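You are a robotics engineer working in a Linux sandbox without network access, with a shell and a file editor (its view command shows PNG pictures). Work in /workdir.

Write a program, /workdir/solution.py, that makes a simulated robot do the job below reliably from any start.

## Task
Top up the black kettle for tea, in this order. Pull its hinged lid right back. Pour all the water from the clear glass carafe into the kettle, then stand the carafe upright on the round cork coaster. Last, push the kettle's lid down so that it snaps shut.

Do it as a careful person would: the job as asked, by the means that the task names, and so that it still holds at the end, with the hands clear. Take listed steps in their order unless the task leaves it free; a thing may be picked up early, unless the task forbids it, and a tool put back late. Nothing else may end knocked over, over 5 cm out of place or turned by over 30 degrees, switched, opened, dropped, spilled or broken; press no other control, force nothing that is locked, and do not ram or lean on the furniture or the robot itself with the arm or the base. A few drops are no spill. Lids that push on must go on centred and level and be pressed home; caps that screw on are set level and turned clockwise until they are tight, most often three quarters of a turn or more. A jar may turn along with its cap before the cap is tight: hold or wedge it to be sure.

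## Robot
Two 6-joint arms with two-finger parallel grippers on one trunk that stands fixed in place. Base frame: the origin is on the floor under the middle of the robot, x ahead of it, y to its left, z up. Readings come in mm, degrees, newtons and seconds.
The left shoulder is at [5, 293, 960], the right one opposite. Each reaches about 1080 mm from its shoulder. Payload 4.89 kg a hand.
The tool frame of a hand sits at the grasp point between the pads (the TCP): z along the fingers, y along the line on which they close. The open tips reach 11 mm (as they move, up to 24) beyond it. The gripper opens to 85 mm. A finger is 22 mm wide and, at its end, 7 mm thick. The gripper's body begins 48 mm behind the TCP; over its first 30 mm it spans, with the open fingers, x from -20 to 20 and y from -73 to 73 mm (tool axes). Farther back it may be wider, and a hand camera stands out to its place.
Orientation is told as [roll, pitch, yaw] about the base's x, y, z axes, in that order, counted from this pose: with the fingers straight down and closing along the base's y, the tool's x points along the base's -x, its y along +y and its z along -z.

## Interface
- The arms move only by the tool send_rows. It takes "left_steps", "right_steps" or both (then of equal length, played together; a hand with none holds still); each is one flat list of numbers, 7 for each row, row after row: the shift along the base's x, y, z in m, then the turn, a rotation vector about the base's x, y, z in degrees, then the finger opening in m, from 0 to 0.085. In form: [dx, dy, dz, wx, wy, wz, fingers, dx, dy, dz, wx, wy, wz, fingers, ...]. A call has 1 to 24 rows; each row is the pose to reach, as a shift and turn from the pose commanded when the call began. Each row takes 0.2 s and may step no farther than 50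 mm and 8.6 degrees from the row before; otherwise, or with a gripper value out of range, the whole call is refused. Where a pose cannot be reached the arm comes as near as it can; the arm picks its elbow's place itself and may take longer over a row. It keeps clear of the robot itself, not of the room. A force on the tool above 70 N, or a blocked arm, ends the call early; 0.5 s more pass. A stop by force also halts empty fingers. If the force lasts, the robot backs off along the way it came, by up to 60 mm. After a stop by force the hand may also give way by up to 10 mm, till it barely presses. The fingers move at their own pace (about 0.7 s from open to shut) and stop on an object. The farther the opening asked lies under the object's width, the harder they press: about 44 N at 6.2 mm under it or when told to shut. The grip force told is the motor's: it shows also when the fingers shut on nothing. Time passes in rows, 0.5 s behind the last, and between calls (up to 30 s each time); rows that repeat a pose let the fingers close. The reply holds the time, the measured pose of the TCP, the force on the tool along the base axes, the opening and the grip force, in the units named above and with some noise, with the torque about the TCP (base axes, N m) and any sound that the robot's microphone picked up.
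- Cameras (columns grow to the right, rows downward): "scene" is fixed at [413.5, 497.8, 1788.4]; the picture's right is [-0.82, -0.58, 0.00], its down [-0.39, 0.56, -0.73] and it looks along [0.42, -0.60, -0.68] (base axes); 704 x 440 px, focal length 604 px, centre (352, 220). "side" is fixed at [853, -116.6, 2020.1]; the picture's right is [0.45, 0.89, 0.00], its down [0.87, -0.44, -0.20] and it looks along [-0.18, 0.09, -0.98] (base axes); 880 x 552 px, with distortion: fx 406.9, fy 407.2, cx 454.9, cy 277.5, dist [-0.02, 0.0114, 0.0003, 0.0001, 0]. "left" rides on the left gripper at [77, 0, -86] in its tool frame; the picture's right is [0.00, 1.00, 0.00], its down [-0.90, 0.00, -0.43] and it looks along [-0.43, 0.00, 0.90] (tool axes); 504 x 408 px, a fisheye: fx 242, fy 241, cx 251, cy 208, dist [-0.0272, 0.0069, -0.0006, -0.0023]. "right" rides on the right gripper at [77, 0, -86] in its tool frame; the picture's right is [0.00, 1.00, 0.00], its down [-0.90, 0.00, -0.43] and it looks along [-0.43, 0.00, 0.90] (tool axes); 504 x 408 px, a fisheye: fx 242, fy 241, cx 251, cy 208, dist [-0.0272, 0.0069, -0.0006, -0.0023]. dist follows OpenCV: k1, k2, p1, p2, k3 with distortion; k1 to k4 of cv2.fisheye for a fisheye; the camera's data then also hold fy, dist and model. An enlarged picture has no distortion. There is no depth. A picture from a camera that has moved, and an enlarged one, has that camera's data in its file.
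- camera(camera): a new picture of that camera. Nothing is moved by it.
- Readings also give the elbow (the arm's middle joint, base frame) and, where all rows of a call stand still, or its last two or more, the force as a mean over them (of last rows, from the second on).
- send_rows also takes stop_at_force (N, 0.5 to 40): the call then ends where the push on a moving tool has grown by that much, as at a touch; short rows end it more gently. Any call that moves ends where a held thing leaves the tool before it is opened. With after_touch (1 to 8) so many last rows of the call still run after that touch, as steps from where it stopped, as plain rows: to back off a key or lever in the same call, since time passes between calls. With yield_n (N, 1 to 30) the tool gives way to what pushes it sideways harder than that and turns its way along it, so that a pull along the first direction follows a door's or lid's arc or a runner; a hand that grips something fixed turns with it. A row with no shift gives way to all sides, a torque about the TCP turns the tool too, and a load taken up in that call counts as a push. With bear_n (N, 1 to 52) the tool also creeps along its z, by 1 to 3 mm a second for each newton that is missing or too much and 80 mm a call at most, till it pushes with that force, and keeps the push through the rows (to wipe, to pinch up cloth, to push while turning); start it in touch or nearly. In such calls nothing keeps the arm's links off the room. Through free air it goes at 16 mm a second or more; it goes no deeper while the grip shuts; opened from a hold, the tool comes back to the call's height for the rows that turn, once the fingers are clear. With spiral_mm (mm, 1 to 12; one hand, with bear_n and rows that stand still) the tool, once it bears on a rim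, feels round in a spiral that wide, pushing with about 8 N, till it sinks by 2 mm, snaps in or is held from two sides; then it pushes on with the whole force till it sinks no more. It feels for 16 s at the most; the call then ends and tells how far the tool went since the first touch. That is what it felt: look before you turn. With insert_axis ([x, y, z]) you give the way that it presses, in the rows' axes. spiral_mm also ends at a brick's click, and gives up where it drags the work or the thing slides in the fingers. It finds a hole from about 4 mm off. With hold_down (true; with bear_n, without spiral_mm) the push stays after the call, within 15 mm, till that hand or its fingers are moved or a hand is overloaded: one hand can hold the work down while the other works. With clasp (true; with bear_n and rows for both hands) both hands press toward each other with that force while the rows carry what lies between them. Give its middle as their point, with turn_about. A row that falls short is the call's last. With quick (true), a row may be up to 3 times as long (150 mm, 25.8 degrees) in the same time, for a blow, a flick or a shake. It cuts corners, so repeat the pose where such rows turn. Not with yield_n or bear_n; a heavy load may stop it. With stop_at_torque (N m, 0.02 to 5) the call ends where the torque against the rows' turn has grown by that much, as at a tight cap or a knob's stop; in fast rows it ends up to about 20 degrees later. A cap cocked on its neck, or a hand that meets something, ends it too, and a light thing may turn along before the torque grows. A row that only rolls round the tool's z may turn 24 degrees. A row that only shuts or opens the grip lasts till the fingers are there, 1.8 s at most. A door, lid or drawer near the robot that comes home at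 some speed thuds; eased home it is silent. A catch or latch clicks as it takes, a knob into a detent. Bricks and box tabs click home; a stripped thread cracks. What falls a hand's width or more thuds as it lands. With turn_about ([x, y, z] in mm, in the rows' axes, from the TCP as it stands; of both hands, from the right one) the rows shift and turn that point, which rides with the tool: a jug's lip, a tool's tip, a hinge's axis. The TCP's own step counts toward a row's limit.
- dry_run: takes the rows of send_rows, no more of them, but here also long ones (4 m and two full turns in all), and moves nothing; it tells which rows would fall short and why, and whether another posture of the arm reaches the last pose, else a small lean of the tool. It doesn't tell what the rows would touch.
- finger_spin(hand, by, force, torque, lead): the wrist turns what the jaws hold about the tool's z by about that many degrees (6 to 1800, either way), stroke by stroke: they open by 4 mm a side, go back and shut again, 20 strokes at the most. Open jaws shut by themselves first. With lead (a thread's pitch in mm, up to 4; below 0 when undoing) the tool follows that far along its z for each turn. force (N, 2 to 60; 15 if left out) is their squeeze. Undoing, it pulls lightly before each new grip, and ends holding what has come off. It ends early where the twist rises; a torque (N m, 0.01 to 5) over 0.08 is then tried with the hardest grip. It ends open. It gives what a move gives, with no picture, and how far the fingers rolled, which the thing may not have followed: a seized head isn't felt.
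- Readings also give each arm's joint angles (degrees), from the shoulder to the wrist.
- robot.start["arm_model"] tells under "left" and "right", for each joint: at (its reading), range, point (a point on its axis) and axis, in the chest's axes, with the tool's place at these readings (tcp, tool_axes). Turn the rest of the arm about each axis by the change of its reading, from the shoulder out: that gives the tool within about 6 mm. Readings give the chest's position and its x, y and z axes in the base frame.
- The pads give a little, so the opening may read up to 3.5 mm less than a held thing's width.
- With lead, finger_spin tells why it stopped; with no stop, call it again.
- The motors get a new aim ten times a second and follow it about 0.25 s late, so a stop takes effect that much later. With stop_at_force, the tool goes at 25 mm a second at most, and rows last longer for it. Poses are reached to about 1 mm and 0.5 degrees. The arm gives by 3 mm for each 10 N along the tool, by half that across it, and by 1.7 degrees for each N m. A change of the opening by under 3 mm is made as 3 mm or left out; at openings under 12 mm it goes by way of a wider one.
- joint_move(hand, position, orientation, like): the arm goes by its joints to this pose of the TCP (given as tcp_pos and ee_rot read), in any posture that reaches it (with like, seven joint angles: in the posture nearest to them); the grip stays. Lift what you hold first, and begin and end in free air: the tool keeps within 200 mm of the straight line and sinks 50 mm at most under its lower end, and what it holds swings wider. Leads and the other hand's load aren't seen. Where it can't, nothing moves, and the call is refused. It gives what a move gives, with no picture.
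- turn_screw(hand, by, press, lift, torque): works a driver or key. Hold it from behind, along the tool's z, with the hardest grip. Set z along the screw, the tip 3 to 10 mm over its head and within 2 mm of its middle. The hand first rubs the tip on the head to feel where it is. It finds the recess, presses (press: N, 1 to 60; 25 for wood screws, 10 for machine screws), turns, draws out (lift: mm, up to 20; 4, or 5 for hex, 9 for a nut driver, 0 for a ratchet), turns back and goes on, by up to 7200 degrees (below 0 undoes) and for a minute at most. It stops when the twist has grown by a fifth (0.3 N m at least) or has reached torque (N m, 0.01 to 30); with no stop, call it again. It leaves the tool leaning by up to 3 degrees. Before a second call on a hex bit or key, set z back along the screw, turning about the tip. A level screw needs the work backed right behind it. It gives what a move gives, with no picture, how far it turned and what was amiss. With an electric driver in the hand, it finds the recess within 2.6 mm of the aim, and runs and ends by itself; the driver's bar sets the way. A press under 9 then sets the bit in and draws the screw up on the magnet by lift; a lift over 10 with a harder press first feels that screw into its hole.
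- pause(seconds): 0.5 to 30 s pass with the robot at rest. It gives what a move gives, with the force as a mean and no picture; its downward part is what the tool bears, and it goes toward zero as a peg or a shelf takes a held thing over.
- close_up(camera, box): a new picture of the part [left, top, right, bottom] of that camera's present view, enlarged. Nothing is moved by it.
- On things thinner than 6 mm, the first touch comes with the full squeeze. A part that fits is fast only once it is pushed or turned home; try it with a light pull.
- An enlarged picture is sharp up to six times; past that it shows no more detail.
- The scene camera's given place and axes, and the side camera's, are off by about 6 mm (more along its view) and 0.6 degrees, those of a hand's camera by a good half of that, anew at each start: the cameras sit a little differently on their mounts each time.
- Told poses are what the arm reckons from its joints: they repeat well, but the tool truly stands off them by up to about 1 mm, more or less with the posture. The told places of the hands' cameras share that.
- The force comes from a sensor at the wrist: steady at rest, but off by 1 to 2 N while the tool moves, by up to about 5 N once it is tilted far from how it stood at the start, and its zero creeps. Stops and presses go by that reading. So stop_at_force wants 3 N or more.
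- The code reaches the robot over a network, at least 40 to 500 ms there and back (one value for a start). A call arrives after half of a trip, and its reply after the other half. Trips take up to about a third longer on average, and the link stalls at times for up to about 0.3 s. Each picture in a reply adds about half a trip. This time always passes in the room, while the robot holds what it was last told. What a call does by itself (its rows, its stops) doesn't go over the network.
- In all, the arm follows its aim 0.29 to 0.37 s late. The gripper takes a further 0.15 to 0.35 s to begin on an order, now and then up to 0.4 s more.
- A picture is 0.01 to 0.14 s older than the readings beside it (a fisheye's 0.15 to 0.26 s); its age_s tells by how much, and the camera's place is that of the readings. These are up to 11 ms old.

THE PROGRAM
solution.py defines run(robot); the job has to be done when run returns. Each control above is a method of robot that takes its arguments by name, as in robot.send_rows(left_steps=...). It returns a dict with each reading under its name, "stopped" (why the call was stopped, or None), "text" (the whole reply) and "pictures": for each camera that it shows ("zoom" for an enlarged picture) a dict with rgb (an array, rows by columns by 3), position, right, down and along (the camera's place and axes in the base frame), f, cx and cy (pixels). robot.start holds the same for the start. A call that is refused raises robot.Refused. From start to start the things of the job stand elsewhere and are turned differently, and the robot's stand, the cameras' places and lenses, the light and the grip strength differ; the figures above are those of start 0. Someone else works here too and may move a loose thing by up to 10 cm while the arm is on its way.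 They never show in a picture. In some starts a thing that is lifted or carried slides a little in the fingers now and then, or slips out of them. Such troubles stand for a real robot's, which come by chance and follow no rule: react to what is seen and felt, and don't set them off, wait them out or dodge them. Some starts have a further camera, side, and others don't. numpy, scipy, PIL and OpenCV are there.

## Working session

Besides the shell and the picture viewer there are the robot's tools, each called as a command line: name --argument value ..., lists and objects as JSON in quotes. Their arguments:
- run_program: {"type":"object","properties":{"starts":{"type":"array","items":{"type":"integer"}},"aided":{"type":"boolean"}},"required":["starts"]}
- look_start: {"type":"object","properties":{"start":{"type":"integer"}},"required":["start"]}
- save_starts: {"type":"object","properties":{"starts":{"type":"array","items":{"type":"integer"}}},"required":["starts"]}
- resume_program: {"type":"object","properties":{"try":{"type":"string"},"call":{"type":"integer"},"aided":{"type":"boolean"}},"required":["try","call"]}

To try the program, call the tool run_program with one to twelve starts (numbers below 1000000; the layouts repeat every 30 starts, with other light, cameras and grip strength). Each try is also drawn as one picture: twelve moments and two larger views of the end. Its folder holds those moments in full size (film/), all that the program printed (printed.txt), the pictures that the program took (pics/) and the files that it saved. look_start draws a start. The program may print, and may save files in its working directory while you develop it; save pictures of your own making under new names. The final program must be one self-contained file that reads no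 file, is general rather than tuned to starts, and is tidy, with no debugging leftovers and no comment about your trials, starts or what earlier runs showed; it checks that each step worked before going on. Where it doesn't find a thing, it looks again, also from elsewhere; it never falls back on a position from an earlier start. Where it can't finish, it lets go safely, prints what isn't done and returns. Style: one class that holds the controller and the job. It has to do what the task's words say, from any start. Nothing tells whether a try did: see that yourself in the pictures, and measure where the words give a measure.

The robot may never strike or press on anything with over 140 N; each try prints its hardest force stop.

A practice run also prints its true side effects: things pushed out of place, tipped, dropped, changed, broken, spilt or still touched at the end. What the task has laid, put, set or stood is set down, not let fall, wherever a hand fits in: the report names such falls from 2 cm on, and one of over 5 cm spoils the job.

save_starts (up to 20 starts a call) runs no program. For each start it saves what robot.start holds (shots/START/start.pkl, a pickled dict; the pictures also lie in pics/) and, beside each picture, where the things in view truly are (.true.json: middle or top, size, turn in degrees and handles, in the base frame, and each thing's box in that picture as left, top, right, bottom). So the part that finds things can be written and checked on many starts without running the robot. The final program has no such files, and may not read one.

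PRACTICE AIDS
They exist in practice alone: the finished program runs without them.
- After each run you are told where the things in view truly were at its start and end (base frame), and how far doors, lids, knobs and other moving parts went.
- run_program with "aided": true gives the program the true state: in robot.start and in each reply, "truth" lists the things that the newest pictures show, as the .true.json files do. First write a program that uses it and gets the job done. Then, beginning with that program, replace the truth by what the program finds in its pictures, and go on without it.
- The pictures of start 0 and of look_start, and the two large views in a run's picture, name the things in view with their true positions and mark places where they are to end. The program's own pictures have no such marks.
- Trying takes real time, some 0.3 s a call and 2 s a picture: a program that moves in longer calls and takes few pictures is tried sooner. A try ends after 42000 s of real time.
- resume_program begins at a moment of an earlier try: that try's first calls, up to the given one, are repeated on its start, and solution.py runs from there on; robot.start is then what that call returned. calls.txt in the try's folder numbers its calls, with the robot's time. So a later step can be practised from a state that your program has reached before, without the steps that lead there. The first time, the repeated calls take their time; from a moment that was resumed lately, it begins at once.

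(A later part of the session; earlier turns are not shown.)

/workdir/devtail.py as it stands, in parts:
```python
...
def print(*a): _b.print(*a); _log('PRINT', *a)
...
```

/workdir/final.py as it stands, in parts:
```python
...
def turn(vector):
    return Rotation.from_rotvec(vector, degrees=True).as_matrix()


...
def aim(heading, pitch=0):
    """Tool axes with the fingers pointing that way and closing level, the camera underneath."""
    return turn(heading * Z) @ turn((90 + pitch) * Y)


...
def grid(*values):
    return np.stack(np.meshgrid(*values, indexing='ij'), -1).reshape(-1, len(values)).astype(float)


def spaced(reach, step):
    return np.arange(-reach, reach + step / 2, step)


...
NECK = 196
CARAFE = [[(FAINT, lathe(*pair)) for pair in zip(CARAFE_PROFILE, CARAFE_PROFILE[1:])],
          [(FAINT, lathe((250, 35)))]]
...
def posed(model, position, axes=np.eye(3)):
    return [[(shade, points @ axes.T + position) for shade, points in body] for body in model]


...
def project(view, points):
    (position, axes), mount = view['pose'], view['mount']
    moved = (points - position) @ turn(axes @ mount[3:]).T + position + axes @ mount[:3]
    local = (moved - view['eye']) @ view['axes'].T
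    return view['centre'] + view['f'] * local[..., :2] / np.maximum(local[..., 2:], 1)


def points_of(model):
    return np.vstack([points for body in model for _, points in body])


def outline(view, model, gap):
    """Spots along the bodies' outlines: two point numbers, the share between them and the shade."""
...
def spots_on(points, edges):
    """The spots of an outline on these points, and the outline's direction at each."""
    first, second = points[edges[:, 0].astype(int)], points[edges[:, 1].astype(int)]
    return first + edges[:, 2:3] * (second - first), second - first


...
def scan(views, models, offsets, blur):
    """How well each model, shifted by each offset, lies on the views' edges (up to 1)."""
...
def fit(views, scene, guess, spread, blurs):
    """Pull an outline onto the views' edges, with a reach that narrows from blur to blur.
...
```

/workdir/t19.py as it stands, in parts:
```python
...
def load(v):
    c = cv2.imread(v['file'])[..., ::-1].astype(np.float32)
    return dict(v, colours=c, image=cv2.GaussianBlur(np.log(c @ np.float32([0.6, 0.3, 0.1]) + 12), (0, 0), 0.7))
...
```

View /tmp/e.png

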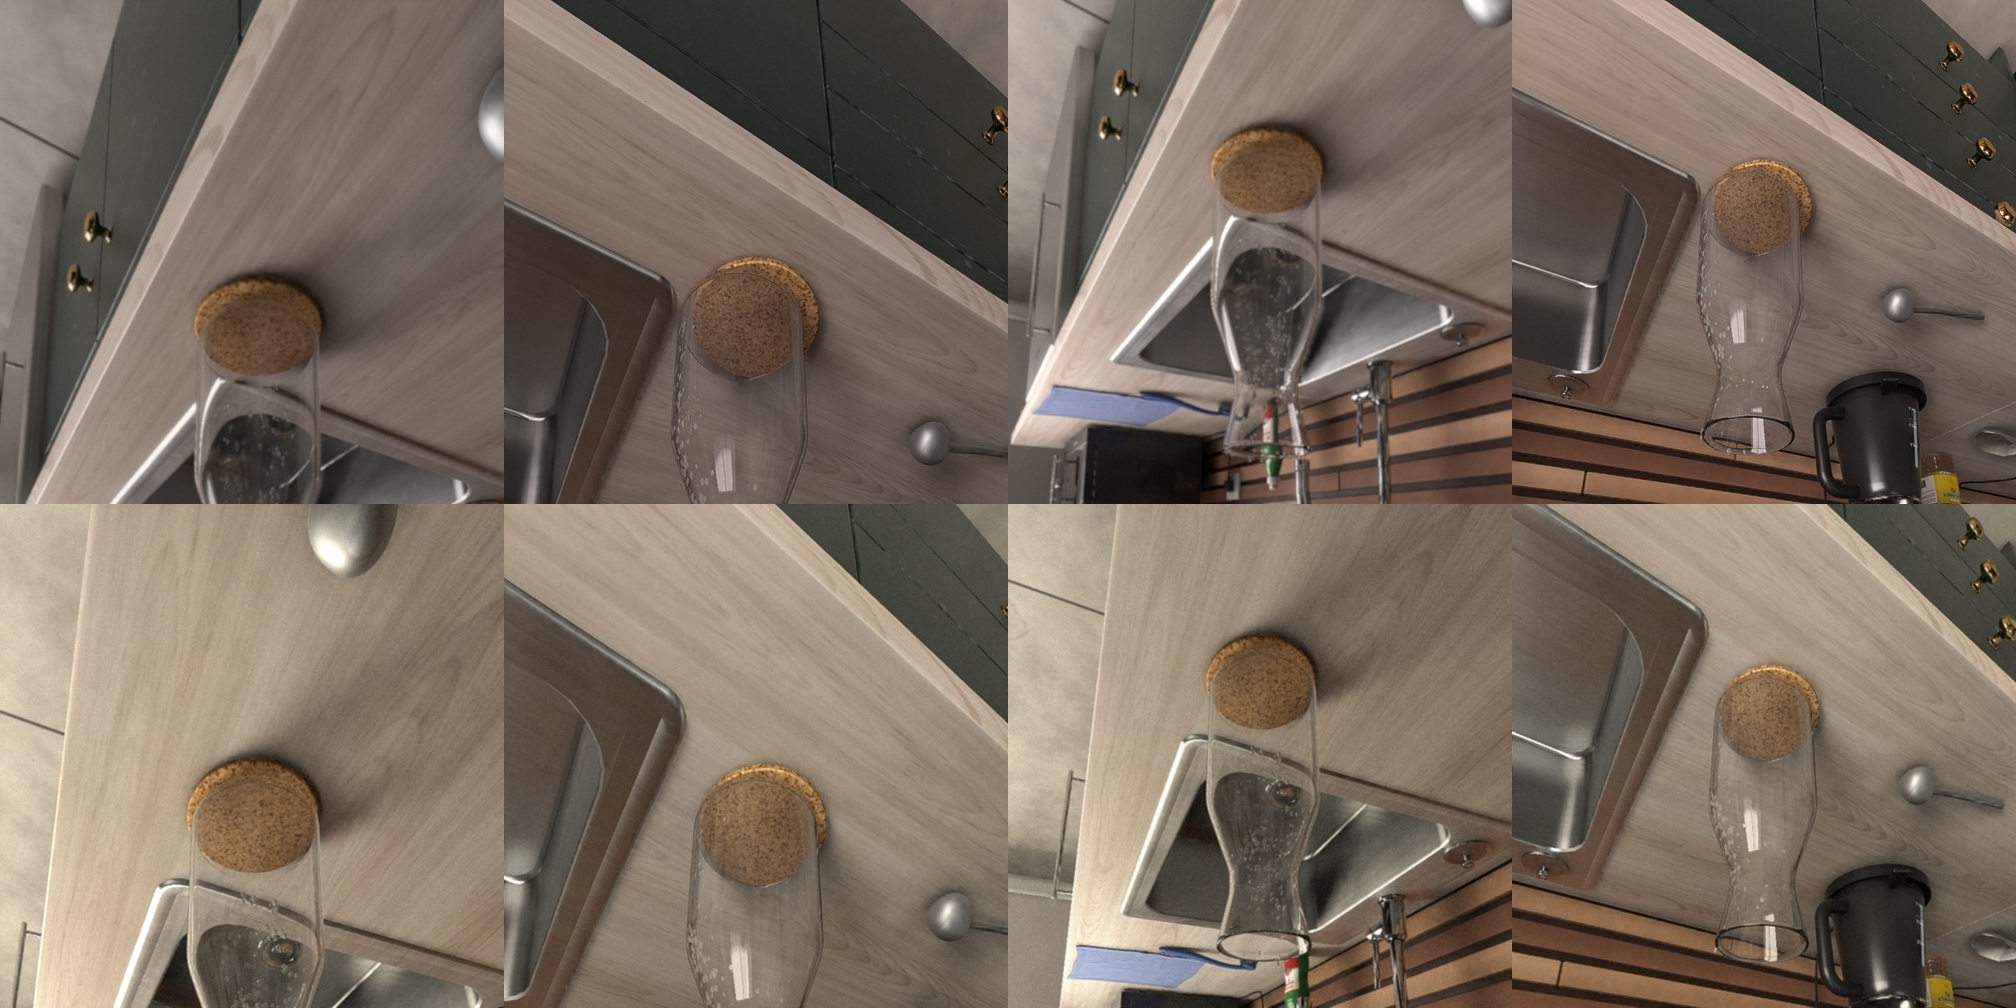

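```bash
cd /workdir && cat > t21.py <<'E'
import pickle, time, re, numpy as np, cv2
from t19 import load
from final import *
from multiprocessing import Pool
np.set_printoptions(precision=1, suppress=True, linewidth=220)
R = pickle.load(open('rec1.pkl', 'rb')); R.update(pickle.load(open('rec3.pkl', 'rb')))
END = {20:(1,1),21:(0,2),22:(0,-3),23:(-2,0),24:(1,0),25:(1,-1),26:(1,0),27:(-4,-2),28:(1,1),29:(1,0),
 603805:(0,2),724589:(0,0),20697:(1,0),727228:(4,-2),422108:(-1,2),463934:(-2,1),567319:(1,-2),257439:(-1,1),881550:(4,-5),48832:(6,-11),250341:(2,1),345236:(4,0)}
def held(view, pose):
    position, axes = pose
    def model(values):
        upright = axes @ turn(np.r_[0, values[3:]]) @ aim(0).T
        return posed(CARAFE, position + axes @ values[:3] - NECK * upright[:, 2], upright)
    leans, slides = grid(spaced(12, 1), spaced(6, 1.5)), grid(range(0, 17, 2), 0, spaced(30, 1.5) - 5)
    scores = scan([view], [model(np.r_[0, 0, 0, lean]) for lean in leans], slides @ axes.T, 1.2)
    lean, slide = np.unravel_index(scores.argmax(), scores.shape)
    g = np.r_[slides[slide], leans[lean]]
    v, m = fit([view], lambda v, seen: (seen, model(v)), g, [1, 0.5, 5, 2, 1.5], (3, 2.5, 2, 2))
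    return scores.max(), g, v
def foot(pose, h):
    p, a = pose; return p + a @ h[:3] + NECK * (a @ turn(np.r_[0, h[3:], 0][:3]))[:, 0]
def one(r):
    out = []
    for e in R[r]:
        if e['kind'] != 'held': continue
        t = time.time(); s, g, v = held(load(e['views'][0]), e['pose']); t = time.time() - t
        out.append((e['by'], s, g, v, (foot(e['pose'], v) - foot(e['pose'], e['in_hand']))[:2], e['in_hand']))
    n = int(r.split('start')[1])
    print(r[9:], 'true end', END.get(n), 'predicted', out[-1][4], '%.1fs' % t, '\n' + '\n'.join('      %s %.2f %s %s  old %s' % (o[0][:4], o[1], o[2], o[3], o[5]) for o in out), flush=True)
    return r, out
if __name__ == '__main__':
    with Pool(2) as p: O = dict(p.map(one, sorted(R), 1))
    pickle.dump(O, open('o21.pkl', 'wb'))
    E = np.array([(END[int(r.split('start')[1])], o[-1][4]) for r, o in O.items() if int(r.split('start')[1]) in END])
    print('old', np.sort(np.linalg.norm(E[:, 0], axis=1))); print('new', np.sort(np.linalg.norm(E[:, 0] - E[:, 1], axis=1)))
E
export OMP_NUM_THREADS=1 OPENBLAS_NUM_THREADS=1; time python3 t21.py
```

```text
start33 true end None predicted [ 4.1 -7.7] 2.7s 
      pour 0.28 [ 0.   0.   4.   0.  -1.5] [ 0.4  0.3  3.8 -0.  -1.1]  old [ 0.6 -0.2  3.7  0. ]
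      pour 0.26 [0.  0.  4.  0.  1.5] [-0.7 -0.3  4.3  0.2 -1.1]  old [-0.9 -0.4  4.1  0. ]
      watc 0.27 [ 0.   0.   2.5  1.  -3. ] [ 0.4  0.1  1.   0.  -2.5]  old [ 1.1 -0.3  0.4 -0.3]
      watc 0.25 [ 0.  0.  4.  0. -3.] [ 1.4  0.1  3.4  0.  -2.6]  old [ 0.8 -0.2  4.1 -0. ]
start31 true end None predicted [ 4.3 -7. ] 2.8s 
      pour 0.29 [ 2.   0.   2.5  0.  -1.5] [ 1.9  0.3  2.6 -0.3 -0.9]  old [ 1.9 -0.2  2.5 -0.4]
      pour 0.29 [ 0.  0.  4.  0. -3.] [-0.8 -0.4  2.9  0.  -3. ]  old [-1.7 -0.7  2.7 -0.3]
      watc 0.30 [ 2.  0.  1.  0. -3.] [ 1.5 -0.1 -0.  -0.3 -2.6]  old [ 1.4 -0.3 -0.2 -0.5]
      watc 0.31 [ 2.  0.  1.  0. -3.] [ 2.3  0.   0.4 -0.4 -2.5]  old [ 1.1 -0.3  0.5 -0.5]
start36 true end None predicted [ 4.2 -6.5] 2.8s 
      pour 0.27 [ 0.   0.   1.   0.  -1.5] [-0.9 -0.   2.4  0.2 -1.6]  old [-0.5 -0.1  2.8 -0.5]
      pour 0.26 [ 0.   0.   7.   1.  -4.5] [-1.5 -0.2  5.9  0.8 -4.1]  old [-2.3 -0.7  4.7 -0. ]
      watc 0.29 [ 2.  0.  1.  0. -3.] [ 1.4 -0.1  0.7  0.  -2.9]  old [ 1.5 -0.2  0.7 -0.4]
      watc 0.28 [ 2.   0.   1.   0.  -1.5] [ 2.3 -0.   0.1 -0.1 -2.3]  old [ 2.  -0.2  0.  -0.2]
start34 true end None predicted [ 5.4 -6.4] 2.7s 
      pour 0.31 [2.  0.  2.5 0.  0. ] [ 2.   0.2  2.4 -0.2 -0.7]  old [ 2.  -0.1  2.4 -0.3]
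      pour 0.30 [ 0.  0.  4.  0. -3.] [-0.9 -0.4  3.8 -0.1 -3. ]  old [-1.6 -0.7  3.3 -0.7]
      watc 0.27 [ 0.  0.  4.  0. -3.] [ 0.6 -0.   2.1 -0.9 -2.9]  old [ 0.1 -0.3  2.1 -0.9]
      watc 0.28 [ 2.   0.   2.5 -1.  -3. ] [ 2.1 -0.1  1.5 -1.  -2.5]  old [ 2.1 -0.3  1.4 -1. ]
start40 true end None predicted [ 3.3 -7. ] 2.8s 
      pour 0.28 [ 2.   0.   1.   1.  -1.5] [ 1.8  0.2  2.   0.3 -1. ]  old [ 1.8 -0.2  2.   0.1]
      pour 0.29 [ 0.   0.   4.   0.  -1.5] [-0.6 -0.4  3.5  0.1 -2.2]  old [-1.3 -0.6  2.9 -0.3]
      watc 0.28 [ 0.   0.  -0.5  0.  -3. ] [ 0.1  0.  -0.5 -0.2 -2.4]  old [ 1.  -0.2 -0.5 -0.4]
      watc 0.29 [ 2.  0.  1.  0. -3.] [ 2.8  0.1  0.2 -0.5 -2.3]  old [ 2.6 -0.2  0.1 -0.7]
start39 true end None predicted [ 3.3 -5.9] 2.8s 
      pour 0.27 [ 4.  0. -2.  0.  0.] [ 3.9  0.2 -1.1 -0.6 -0.4]  old [ 3.9  0.  -1.1 -0.6]
      pour 0.31 [ 2.   0.  -0.5 -1.   0. ] [ 1.3 -0.3  0.8 -0.6 -1. ]  old [ 1.1 -0.4  0.7 -0.8]
      watc 0.28 [ 2.   0.  -6.5  1.  -1.5] [ 1.8 -0.  -6.4 -0.  -1.4]  old [ 1.5 -0.3 -6.5 -0.3]
      watc 0.21 [ 4.   0.  -2.   1.  -1.5] [ 3.3 -0.1 -4.   0.3 -2. ]  old [ 2.  -0.2 -5.7 -0.1]
start42 true end None predicted [ 3.9 -8. ] 3.0s 
      pour 0.32 [ 2.   0.   1.   0.  -1.5] [ 1.3 -0.1  1.7 -0.  -1. ]  old [ 0.8 -0.1  2.  -0.3]
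      pour 0.24 [0.  0.  2.5 0.  0. ] [-1.4 -0.4  2.5  0.1 -2.1]  old [-1.1 -0.3  2.5 -0.3]
      watc 0.29 [ 2.  0.  1.  0. -3.] [ 2.3  0.   0.5 -0.4 -2.6]  old [ 2.9 -0.3  0.2 -1. ]
      watc 0.27 [ 2.   0.   2.5  1.  -3. ] [ 2.7  0.   0.8  0.2 -2.6]  old [ 2.6 -0.2  0.9 -0.2]
start45 true end None predicted [ 5. -7.] 3.0s 
      pour 0.29 [0. 0. 4. 0. 0.] [ 0.6  0.3  4.1 -0.3 -0.7]  old [ 0.6 -0.   4.1 -0.4]
      pour 0.24 [ 0.   0.   5.5  0.  -3. ] [-1.8 -0.4  4.4 -0.2 -3.4]  old [-2.  -0.6  4.4 -0.5]
      watc 0.26 [ 2.   0.   1.   0.  -1.5] [ 1.1 -0.1  0.9  0.3 -2. ]  old [ 0.4 -0.3  1.1  0. ]
      watc 0.27 [ 0.   0.   2.5  1.  -3. ] [-0.2 -0.1  2.5  0.5 -2.6]  old [-0.2 -0.2  2.4  0.2]
start47 true end None predicted [ 2.7 -6.7] 2.5s 
      pour 0.31 [ 2.   0.   4.   0.  -1.5] [ 2.1  0.1  4.1 -0.  -0.9]  old [ 2.3 -0.2  4.2 -0.2]
      pour 0.25 [ 0.  0.  4.  0. -3.] [-0.5 -0.4  5.1  0.7 -4. ]  old [-1.4 -1.   4.8 -0.1]
      watc 0.26 [ 2.   0.   1.   0.  -1.5] [ 1.5 -0.1  2.   0.3 -2.3]  old [ 1.5 -0.3  2.2 -0.2]
      watc 0.23 [ 2.   0.   4.   1.  -1.5] [ 2.7  0.   2.8  0.5 -2.1]  old [ 2.4 -0.2  2.7 -0. ]
start46 true end None predicted [ 4.2 -7.3] 2.9s 
      pour 0.29 [ 0.   0.   1.   0.  -1.5] [ 0.2  0.2  1.3  0.  -1.3]  old [ 0.5 -0.   1.4 -0.3]
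      pour 0.23 [ 0.  0.  1.  0. -3.] [-1.8 -0.2  1.7  0.4 -2.8]  old [-2.4 -0.7  1.7 -0.2]
      watc 0.28 [  0.    0.  -12.5   0.   -1.5] [  0.2  -0.1 -11.8  -0.4  -2.3]  old [  0.2  -0.2 -11.7  -0.5]
      watc 0.26 [  0.   0. -11.   0.  -3.] [  0.4   0.1 -11.2  -0.2  -2.5]  old [  0.3  -0.2 -11.1  -0.2]
start48 true end None predicted [ 2.3 -5.2] 2.9s 
      pour 0.29 [ 0.   0.   2.5  0.  -1.5] [ 0.6  0.2  2.6 -0.2 -1.2]  old [ 0.8 -0.1  2.5 -0.4]
      pour 0.24 [ 0.   0.   4.   0.  -4.5] [-0.7 -0.3  4.1  0.2 -5. ]  old [ 0.  -0.4  3.7 -0.9]
      watc 0.27 [ 2.   0.  -0.5 -1.  -1.5] [ 1.8 -0.1 -0.  -0.8 -2.4]  old [ 1.9 -0.2  0.1 -1.2]
      watc 0.25 [ 2.   0.   2.5  0.  -1.5] [ 2.  -0.1  1.9 -0.5 -1.7]  old [ 2.1 -0.3  1.9 -0.9]
start60 true end None predicted [ 3.4 -7.3] 2.8s 
      pour 0.30 [ 2.   0.   2.5  0.  -1.5] [ 1.8  0.2  2.2 -0.1 -0.9]  old [ 1.9 -0.2  2.3 -0.2]
      pour 0.28 [ 0.  0.  4.  2. -3.] [-0.7 -0.4  3.4  1.8 -3.1]  old [-1.6 -0.8  3.2  1.5]
      watc 0.30 [ 2.  0.  1.  2. -3.] [ 1.8  0.   1.4  1.7 -2.2]  old [ 1.8 -0.3  1.3  1.5]
      watc 0.27 [ 2.  0.  4.  2. -3.] [ 1.4 -0.   3.5  1.9 -2.4]  old [ 0.2 -0.3  3.4  1.6]
start20 true end (1, 1) predicted [ 3.9 -5. ] 2.4s 
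      pour 0.30 [ 2.   0.   1.   0.  -1.5] [ 1.4  0.1  1.7  0.1 -1. ]  old [ 1.5 -0.3  1.7 -0.1]
      pour 0.28 [ 0.  0.  1.  0. -3.] [-1.  -0.4  1.8  0.3 -2.9]  old [-1.7 -0.8  1.7 -0.2]
      watc 0.32 [ 2.   0.  -5.  -2.  -1.5] [ 2.2 -0.1 -5.5 -1.7 -2.1]  old [ 1.9 -0.4 -5.6 -2.3]
      watc 0.29 [ 2.   0.  -6.5 -2.  -1.5] [ 3.  -0.  -5.6 -1.7 -1.9]  old [ 2.9 -0.2 -5.2 -1.9]
start21 true end (0, 2) predicted [ 6.9 -7.4] 2.0s 
      pour 0.29 [2.  0.  2.5 0.  0. ] [ 2.   0.2  2.5  0.1 -0.6]  old [ 2.1 -0.1  2.4  0.1]
      pour 0.28 [ 0.   0.   2.5  0.  -3. ] [-0.7 -0.5  2.9  0.2 -3.3]  old [-1.5 -0.8  2.7 -0.2]
      watc 0.30 [ 2.   0.   2.5  0.  -1.5] [ 1.8 -0.   1.6 -0.2 -1.8]  old [ 1.5 -0.3  1.6 -0.4]
      watc 0.29 [ 2.   0.   2.5  0.  -3. ] [ 2.1 -0.1  1.6 -0.2 -3. ]  old [ 2.2 -0.3  1.5 -0.2]
start23 true end (-2, 0) predicted [ 3.1 -6.8] 2.1s 
      pour 0.28 [ 2.   0.   2.5  0.  -1.5] [ 1.4  0.   2.6 -0.2 -0.8]  old [ 0.6 -0.1  2.9 -0.2]
      pour 0.21 [0.  0.  4.  0.  1.5] [-2.2 -0.4  4.   0.3 -1.3]  old [-2.6 -0.6  3.8  0. ]
      watc 0.30 [ 0.  0.  1.  0. -3.] [-0.  -0.   0.6 -0.5 -2.3]  old [-0.1 -0.3  0.4 -1. ]
      watc 0.29 [ 0.   0.   2.5  0.  -1.5] [ 0.5 -0.   2.2 -0.2 -2.3]  old [ 0.3 -0.2  2.3 -0.4]
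start22 true end (0, -3) predicted [  5.1 -10.4] 2.8s 
      pour 0.29 [14.   0.  -0.5  0.  -1.5] [13.8  0.3 -0.2 -0.5 -0.9]  old [13.7 -0.2 -0.3 -0.6]
      pour 0.27 [12.   0.   2.5  0.  -4.5] [11.4  0.1  2.2 -0.3 -5.2]  old [11.6 -0.   1.3 -2. ]
      watc 0.30 [ 8.   0.  -0.5 -2.  -3. ] [ 7.4 -0.  -1.5 -2.3 -3.3]  old [ 7.9 -0.1 -1.8 -2.8]
      watc 0.26 [ 8.  0.  1. -1. -3.] [ 7.8 -0.1  0.4 -2.  -3.5]  old [-1.4 -0.3 -0.1 -2.1]
start24 true end (1, 0) predicted [ 3.1 -4.3] 2.7s 
      pour 0.31 [ 4.   0.   4.   0.  -1.5] [ 3.3  0.1  3.6 -0.2 -1.2]  old [ 3.6 -0.2  3.6 -0.5]
      pour 0.26 [2. 0. 4. 0. 0.] [ 1.9 -0.1  3.3 -0.2 -2. ]  old [ 2.1 -0.   3.3 -0.4]
      watc 0.27 [ 4.   0.   2.5  1.  -1.5] [ 3.8 -0.   1.2  0.6 -2.2]  old [ 4.  -0.2  1.2  0.3]
      watc 0.24 [ 4.   0.   2.5  1.  -1.5] [ 4.4 -0.1  1.8  0.9 -1.6]  old [ 4.6 -0.3  1.8  0.8]
start25 true end (1, -1) predicted [ 4.5 -6.9] 2.7s 
      pour 0.26 [ 2.   0.   4.   0.  -1.5] [ 2.3  0.3  3.1 -0.5 -1.1]  old [ 2.3 -0.1  2.9 -0.4]
      pour 0.28 [ 0.   0.   5.5  0.  -3. ] [-0.7 -0.4  4.7 -0.  -4.1]  old [-1.7 -0.8  3.9 -1. ]
      watc 0.30 [ 2.   0.   2.5  0.  -1.5] [ 1.5 -0.1  1.9 -0.2 -2.5]  old [ 1.6 -0.3  1.5 -0.9]
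      watc 0.27 [ 2.  0.  4.  1. -3.] [ 2.1 -0.1  2.2  0.  -2.4]  old [ 1.1 -0.2  2.1 -0.4]
start26 true end (1, 0) predicted [ 4.7 -6.8] 2.7s 
      pour 0.31 [ 2.   0.   2.5  0.  -1.5] [ 1.7  0.2  3.3  0.1 -1.1]  old [ 2.  -0.2  3.3 -0.1]
      pour 0.25 [ 0.  0.  4.  0. -3.] [-1.3 -0.3  4.   0.4 -2.8]  old [-2.1 -0.8  3.7 -0.1]
      watc 0.27 [ 2.   0.   1.   1.  -1.5] [ 1.5 -0.1  1.4  0.7 -1.9]  old [ 1.6 -0.3  1.4  0.7]
      watc 0.22 [ 2.   0.   2.5  1.  -3. ] [ 1.9 -0.   2.5  0.9 -2.5]  old [ 0.2 -0.3  2.6  0.9]
start28 true end (1, 1) predicted [ 4.  -6.1] 2.1s 
      pour 0.24 [ 4.   0.  -2.  -2.  -1.5] [ 4.1  0.2 -2.  -2.2 -1.1]  old [ 4.1 -0.2 -2.3 -2.3]
      pour 0.26 [ 0.   0.  -0.5 -1.  -4.5] [-0.7 -0.4 -1.  -1.2 -4.8]  old [-1.6 -0.7 -1.4 -1.7]
      watc 0.26 [ 0.   0.  -9.5 -1.  -3. ] [ 0.6  0.1 -9.3 -1.1 -2.5]  old [  1.2  -0.3 -10.1  -1.6]
      watc 0.26 [ 2.   0.  -9.5 -1.  -3. ] [ 1.9 -0.1 -9.1 -1.  -2.2]  old [ 2.  -0.3 -8.9 -1.3]
start27 true end (-4, -2) predicted [ 2.3 -3.7] 2.9s 
      pour 0.30 [ 4.   0.  -6.5 -2.   0. ] [ 3.7  0.1 -6.1 -2.  -0.6]  old [ 3.8 -0.1 -6.1 -2.2]
      pour 0.28 [ 0.  0. -5. -2. -3.] [-0.6 -0.4 -4.3 -1.4 -4.1]  old [-1.5 -0.8 -4.5 -2.1]
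      watc 0.26 [  4.    0.  -11.   -3.   -4.5] [  3.8  -0.1 -10.6  -2.5  -4.8]  old [-1.5 -0.8 -4.5 -2.1]
      watc 0.26 [ 2.   0.  -6.5 -1.  -3. ] [ 2.5 -0.1 -6.7 -1.6 -4.1]  old [ 1.9 -0.1 -6.9 -1. ]
      watc 0.28 [ 4.   0.  -6.5 -2.  -4.5] [ 4.3 -0.  -7.2 -1.9 -4.4]  old [ 1.9 -0.1 -6.9 -1. ]
      watc 0.23 [ 4.   0.  -6.5 -2.  -4.5] [ 3.9 -0.1 -7.3 -2.2 -5. ]  old [ 1.9 -0.1 -6.9 -1. ]
      watc 0.28 [ 4.   0.  -6.5 -2.  -1.5] [ 4.8  0.1 -7.7 -2.  -1.3]  old [ 4.9 -0.1 -7.7 -2. ]
start29 true end (1, 0) predicted [ 2.8 -5.9] 2.7s 
      pour 0.30 [ 0.   0.   4.   0.  -1.5] [ 0.   0.2  4.4  0.  -1.1]  old [ 0.2 -0.2  4.4 -0.1]
      pour 0.22 [ 0.   0.   5.5  1.  -3. ] [-2.2 -0.2  5.1  1.  -3.7]  old [-1.7 -0.3  4.5  0.1]
      watc 0.25 [ 0.   0.   4.   1.  -1.5] [-0.4 -0.1  1.7  0.2 -2.4]  old [-0.4 -0.2  1.3 -0.2]
      watc 0.27 [ 0.   0.   4.   1.  -1.5] [ 0.4  0.   3.2  0.7 -1.9]  old [ 0.2 -0.2  3.4  0.6]
start20697 true end (1, 0) predicted [ 5.3 -8.5] 2.8s 
      pour 0.29 [ 2.   0.   1.   0.  -1.5] [ 1.9  0.1  0.9 -0.1 -1.4]  old [ 2.2 -0.1  1.  -0.4]
      pour 0.28 [ 0.   0.   1.  -4.  -1.5] [-0.8 -0.4  1.3 -3.6 -3.9]  old [-1.6 -0.7  1.3 -3.8]
      watc 0.24 [ 2.   0.  -0.5 -4.  -3. ] [ 2.  -0.1 -0.7 -4.2 -2.9]  old [ 1.9 -0.2  0.1 -3.9]
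      watc 0.27 [ 2.   0.   2.5 -3.  -3. ] [ 1.7 -0.1  0.6 -3.5 -3. ]  old [ 1.8 -0.3  0.2 -3.5]
start250341 true end (2, 1) predicted [ 6.9 -7.1] 2.9s 
      pour 0.27 [ 2.   0.   1.   0.  -1.5] [ 1.1  0.1  1.5 -0.1 -0.9]  old [ 1.2 -0.2  1.4 -0.2]
      pour 0.25 [ 0.   0.   2.5  0.  -4.5] [-1.3 -0.1  3.5  0.3 -3.8]  old [-2.2 -0.6  3.  -0.2]
      watc 0.27 [ 0.   0.   1.   0.  -1.5] [ 0.2 -0.1 -0.  -0.1 -2.6]  old [-0.  -0.3  0.  -0.2]
      watc 0.25 [ 0.  0.  1.  0. -3.] [ 0.3 -0.1 -0.4 -0.3 -3. ]  old [ 0.2 -0.3 -0.  -0.1]
start257439 true end (-1, 1) predicted [ 4.2 -6.5] 2.8s 
      pour 0.24 [ 2.   0.   2.5 -1.  -1.5] [ 1.8  0.3  2.4 -1.1 -0.8]  old [ 1.9  0.1  2.  -1. ]
      pour 0.26 [ 0.   0.   2.5  0.  -3. ] [-1.3 -0.1  2.8 -0.  -3.1]  old [-2.1 -0.5  2.6 -0.3]
      watc 0.29 [ 0.   0.  -0.5 -1.  -1.5] [ 0.  -0.  -0.6 -1.3 -1.9]  old [ 0.1 -0.2 -0.7 -1.4]
      watc 0.23 [ 0.  0.  1.  0. -3.] [ 0.2  0.1  0.3 -0.7 -2.3]  old [ 0.  -0.2  0.4 -0.5]
start345236 true end (4, 0) predicted [ 5.  -8.1] 2.9s 
      pour 0.28 [ 2.   0.   2.5  1.  -1.5] [ 1.9  0.3  2.4  0.3 -1.2]  old [ 2.1 -0.2  2.4  0.2]
      pour 0.27 [ 0.   0.   4.   0.  -4.5] [-1.3 -0.3  3.6 -0.1 -4.1]  old [-1.9 -0.7  3.4 -0.4]
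      watc 0.31 [ 2.   0.  -0.5  0.  -1.5] [ 1.9 -0.1  0.2 -0.1 -2. ]  old [ 1.8 -0.3  0.1 -0.5]
      watc 0.24 [ 2.   0.  -0.5  0.  -3. ] [ 2.   0.  -0.  -0.1 -2.8]  old [ 2.1 -0.2 -0.  -0.3]
start422108 true end (-1, 2) predicted [ 3.9 -7. ] 2.8s 
      pour 0.29 [ 2.   0.  -0.5  0.  -1.5] [ 2.4  0.3 -0.3 -0.7 -1.1]  old [ 2.4 -0.2 -0.3 -0.8]
      pour 0.28 [ 0.   0.   1.   2.  -4.5] [-0.3 -0.4  0.9  2.  -4.5]  old [ 1.5 -0.1  0.7  1.5]
      watc 0.30 [ 6.   0.  -6.5 -2.  -1.5] [ 5.3 -0.1 -6.8 -1.8 -1.8]  old [ 4.3 -0.3 -6.7 -2.2]
      watc 0.28 [ 6.  0. -5. -1. -3.] [ 6.1 -0.  -5.9 -1.8 -2.4]  old [ 4.8 -0.3 -5.9 -2.2]
start463934 true end (-2, 1) predicted [ 6.4 -7.3] 2.9s 
      pour 0.29 [2.  0.  2.5 0.  0. ] [ 2.1  0.2  3.1 -0.5 -0.7]  old [ 2.1 -0.2  3.1 -0.5]
      pour 0.26 [ 0.   0.   2.5 -1.  -3. ] [-1.2 -0.3  3.5 -0.6 -2.7]  old [-1.7 -0.6  3.4 -0.9]
      watc 0.22 [ 0.   0.   1.  -1.  -1.5] [ 1.1 -0.1  0.2 -1.4 -2.3]  old [ 0.7 -0.3 -1.4 -1.5]
      watc 0.26 [ 2.  0.  1. -2. -3.] [ 2.5 -0.1 -0.6 -2.4 -2.8]  old [ 2.7 -0.2 -0.4 -1.6]
start48832 true end (6, -11) predicted [ 11.8 -18.7] 2.7s 
      pour 0.31 [12.   0.   2.5 -2.   0. ] [11.3  0.   3.3 -1.5 -0.2]  old [11.3 -0.   3.3 -1.5]
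      pour 0.27 [ 6.  0.  4. -1. -6.] [ 5.5 -0.3  4.2 -0.5 -7.7]  old [ 6.2 -0.3  3.8 -1.7]
      watc 0.27 [ 8.   0.  -0.5 -2.  -6. ] [ 7.4 -0.1 -0.9 -2.3 -6.2]  old [ 6.2 -0.3  3.8 -1.7]
      watc 0.21 [ 4.   0.  -2.  -2.  -4.5] [ 4.7 -0.  -1.1 -2.2 -5.3]  old [ 6.2 -0.3  3.8 -1.7]
      watc 0.29 [ 6.   0.   2.5 -1.  -6. ] [ 6.2  0.   1.  -1.6 -5.6]  old [ 6.2 -0.3  3.8 -1.7]
      watc 0.24 [ 6.   0.   2.5 -1.  -6. ] [ 6.2  0.   1.3 -1.3 -6.3]  old [ 6.2 -0.3  3.8 -1.7]
      watc 0.23 [ 8.  0.  1. -1. -6.] [ 7.8 -0.1 -0.2 -1.9 -6.4]  old [ 9.8 -0.1 -0.6 -1.5]
start567319 true end (1, -2) predicted [ 5.2 -9.7] 2.7s 
      pour 0.27 [ 0.   0.   1.   0.  -1.5] [-0.7  0.1  1.3 -0.1 -1. ]  old [-0.6 -0.2  1.4 -0.2]
      pour 0.21 [ 0.   0.   2.5 -7.   0. ] [-2.   0.2  2.6 -6.7 -1.1]  old [-2.   0.1  2.6 -6.8]
      watc 0.31 [ 0.  0.  1. -7. -3.] [ 0.4  0.  -0.4 -7.3 -3.7]  old [ 1.2 -0.1 -0.3 -7.8]
      watc 0.29 [ 0.   0.   2.5 -7.  -3. ] [ 0.7  0.1  1.8 -7.2 -3.3]  old [ 0.7 -0.1  1.9 -7.3]
start603805 true end (0, 2) predicted [ 3.7 -6.5] 2.7s 
      pour 0.28 [ 2.   0.   2.5  0.  -1.5] [ 1.5  0.1  2.1 -0.4 -0.8]  old [ 0.8 -0.1  2.3 -0.4]
      pour 0.22 [ 0.   0.   2.5  0.  -4.5] [-1.2 -0.3  3.2  0.2 -4.6]  old [-0.7 -0.3  3.2 -0.3]
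      watc 0.27 [ 4.   0.  -2.  -1.  -1.5] [ 3.  -0.2 -1.7 -0.9 -2.1]  old [ 2.2 -0.3 -1.  -1. ]
      watc 0.27 [ 2.  0.  1.  0. -3.] [ 2.3 -0.1  0.4 -0.4 -2.2]  old [ 2.2 -0.3  0.1 -1. ]
start724589 true end (0, 0) predicted [ 3.5 -6.4] 2.9s 
      pour 0.29 [2.  0.  2.5 0.  0. ] [ 2.3  0.4  1.6 -0.7 -0.6]  old [ 2.3 -0.   1.6 -0.7]
      pour 0.31 [ 0.   0.   4.   3.  -4.5] [-0.  -0.2  3.   2.7 -3.8]  old [-1.3 -0.8  2.4  2. ]
      watc 0.31 [ 0.   0.  -0.5  2.  -3. ] [ 0.1 -0.  -1.   2.2 -2.9]  old [ 0.2 -0.2 -0.9  2.2]
      watc 0.30 [ 2.  0.  1.  3. -3.] [ 2.4  0.   0.1  2.3 -2.2]  old [ 2.2 -0.3  0.2  2.2]
start727228 true end (4, -2) predicted [ 3.8 -6.5] 2.8s 
      pour 0.29 [ 0.   0.   2.5  0.  -1.5] [-0.5  0.2  2.7  0.1 -0.9]  old [-0.4 -0.1  2.6  0.1]
      pour 0.28 [ 0.   0.   5.5  1.  -4.5] [-1.6 -0.   4.8  0.6 -2.9]  old [-2.5 -0.4  4.1  0. ]
      watc 0.29 [ 0.   0.   1.  -2.  -1.5] [-0.1 -0.1  0.2 -2.  -2.5]  old [-0.2 -0.3  0.3 -2.6]
      watc 0.31 [ 0.   0.   2.5 -2.  -1.5] [-0.3 -0.1  0.9 -2.1 -2.2]  old [ 0.1 -0.2  0.8 -2.6]
start881550 true end (4, -5) predicted [  5.3 -11.9] 2.8s 
      pour 0.28 [14.   0.  -0.5 -2.  -1.5] [13.3  0.1  0.2 -2.2 -2.2]  old [13.4 -0.1  0.2 -3.2]
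      pour 0.28 [12.   0.   1.  -2.  -4.5] [11.7  0.   1.6 -2.  -5.4]  old [12.  -0.1  2.3 -2.1]
      watc 0.26 [ 6.   0.   2.5 -1.  -3. ] [ 5.2 -0.1  1.3 -1.3 -3.4]  old [ 6.2 -0.   1.3 -1.9]
      watc 0.29 [ 6.   0.   2.5 -1.  -4.5] [ 5.6 -0.   1.6 -1.  -3.8]  old [ 6.1 -0.1  1.7 -1.5]
old [ 0.   1.   1.   1.   1.   1.4  1.4  1.4  1.4  2.   2.   2.   2.2  2.2  2.2  2.2  3.   4.   4.5  4.5  6.4 12.5]
new [ 4.5  4.8  6.1  6.5  6.7  6.9  7.   7.3  7.7  7.7  8.1  8.6  8.7  9.   9.1  9.3  9.5  9.5  9.6 10.3 11.7 11.8]
real	3m37.522s
user	7m1.030s
sys	0m1.867s
```

```bash
cd /workdir && python3 - <<'E'
import pickle, numpy as np, cv2
from t19 import load
from final import *
R=pickle.load(open('rec3.pkl','rb')); rows=[]
for r in ('runs/019_start724589','runs/019_start20697','runs/019_start603805'):
    tiles=[]
    for e in [x for x in R[r] if x['kind']=='held'][:3]+[[x for x in R[r] if x['kind']=='near'][1]]:
        v=load(e['views'][-1]); im=cv2.imread(v['file'])
        if e['kind']=='held':
            p,a=e['pose']; h=e['in_hand']; up=a@turn(h[3]*Y)@aim(0).T; f=p+a@h[:3]-NECK*up[:,2]
        else: f,up=e['best'],np.eye(3)
        m=posed(CARAFE,f,up); c=project(v,f+10*up[:,2]); half=85
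        M=np.float32([[3,0,255-3*c[0]],[0,3,255-3*c[1]]]); im=cv2.warpAffine(im,M,(510,510),flags=cv2.INTER_CUBIC)
        for x in spots_on(project(v,points_of(m)),outline(v,m,8))[0]: cv2.circle(im,tuple(np.rint(M@np.r_[x,1]).astype(int)),1,(0,255,0),-1)
        tiles.append(im)
    rows.append(np.hstack(tiles))
cv2.imwrite('/tmp/foot.png',np.vstack(rows))
E
```

```text
(no output)
```

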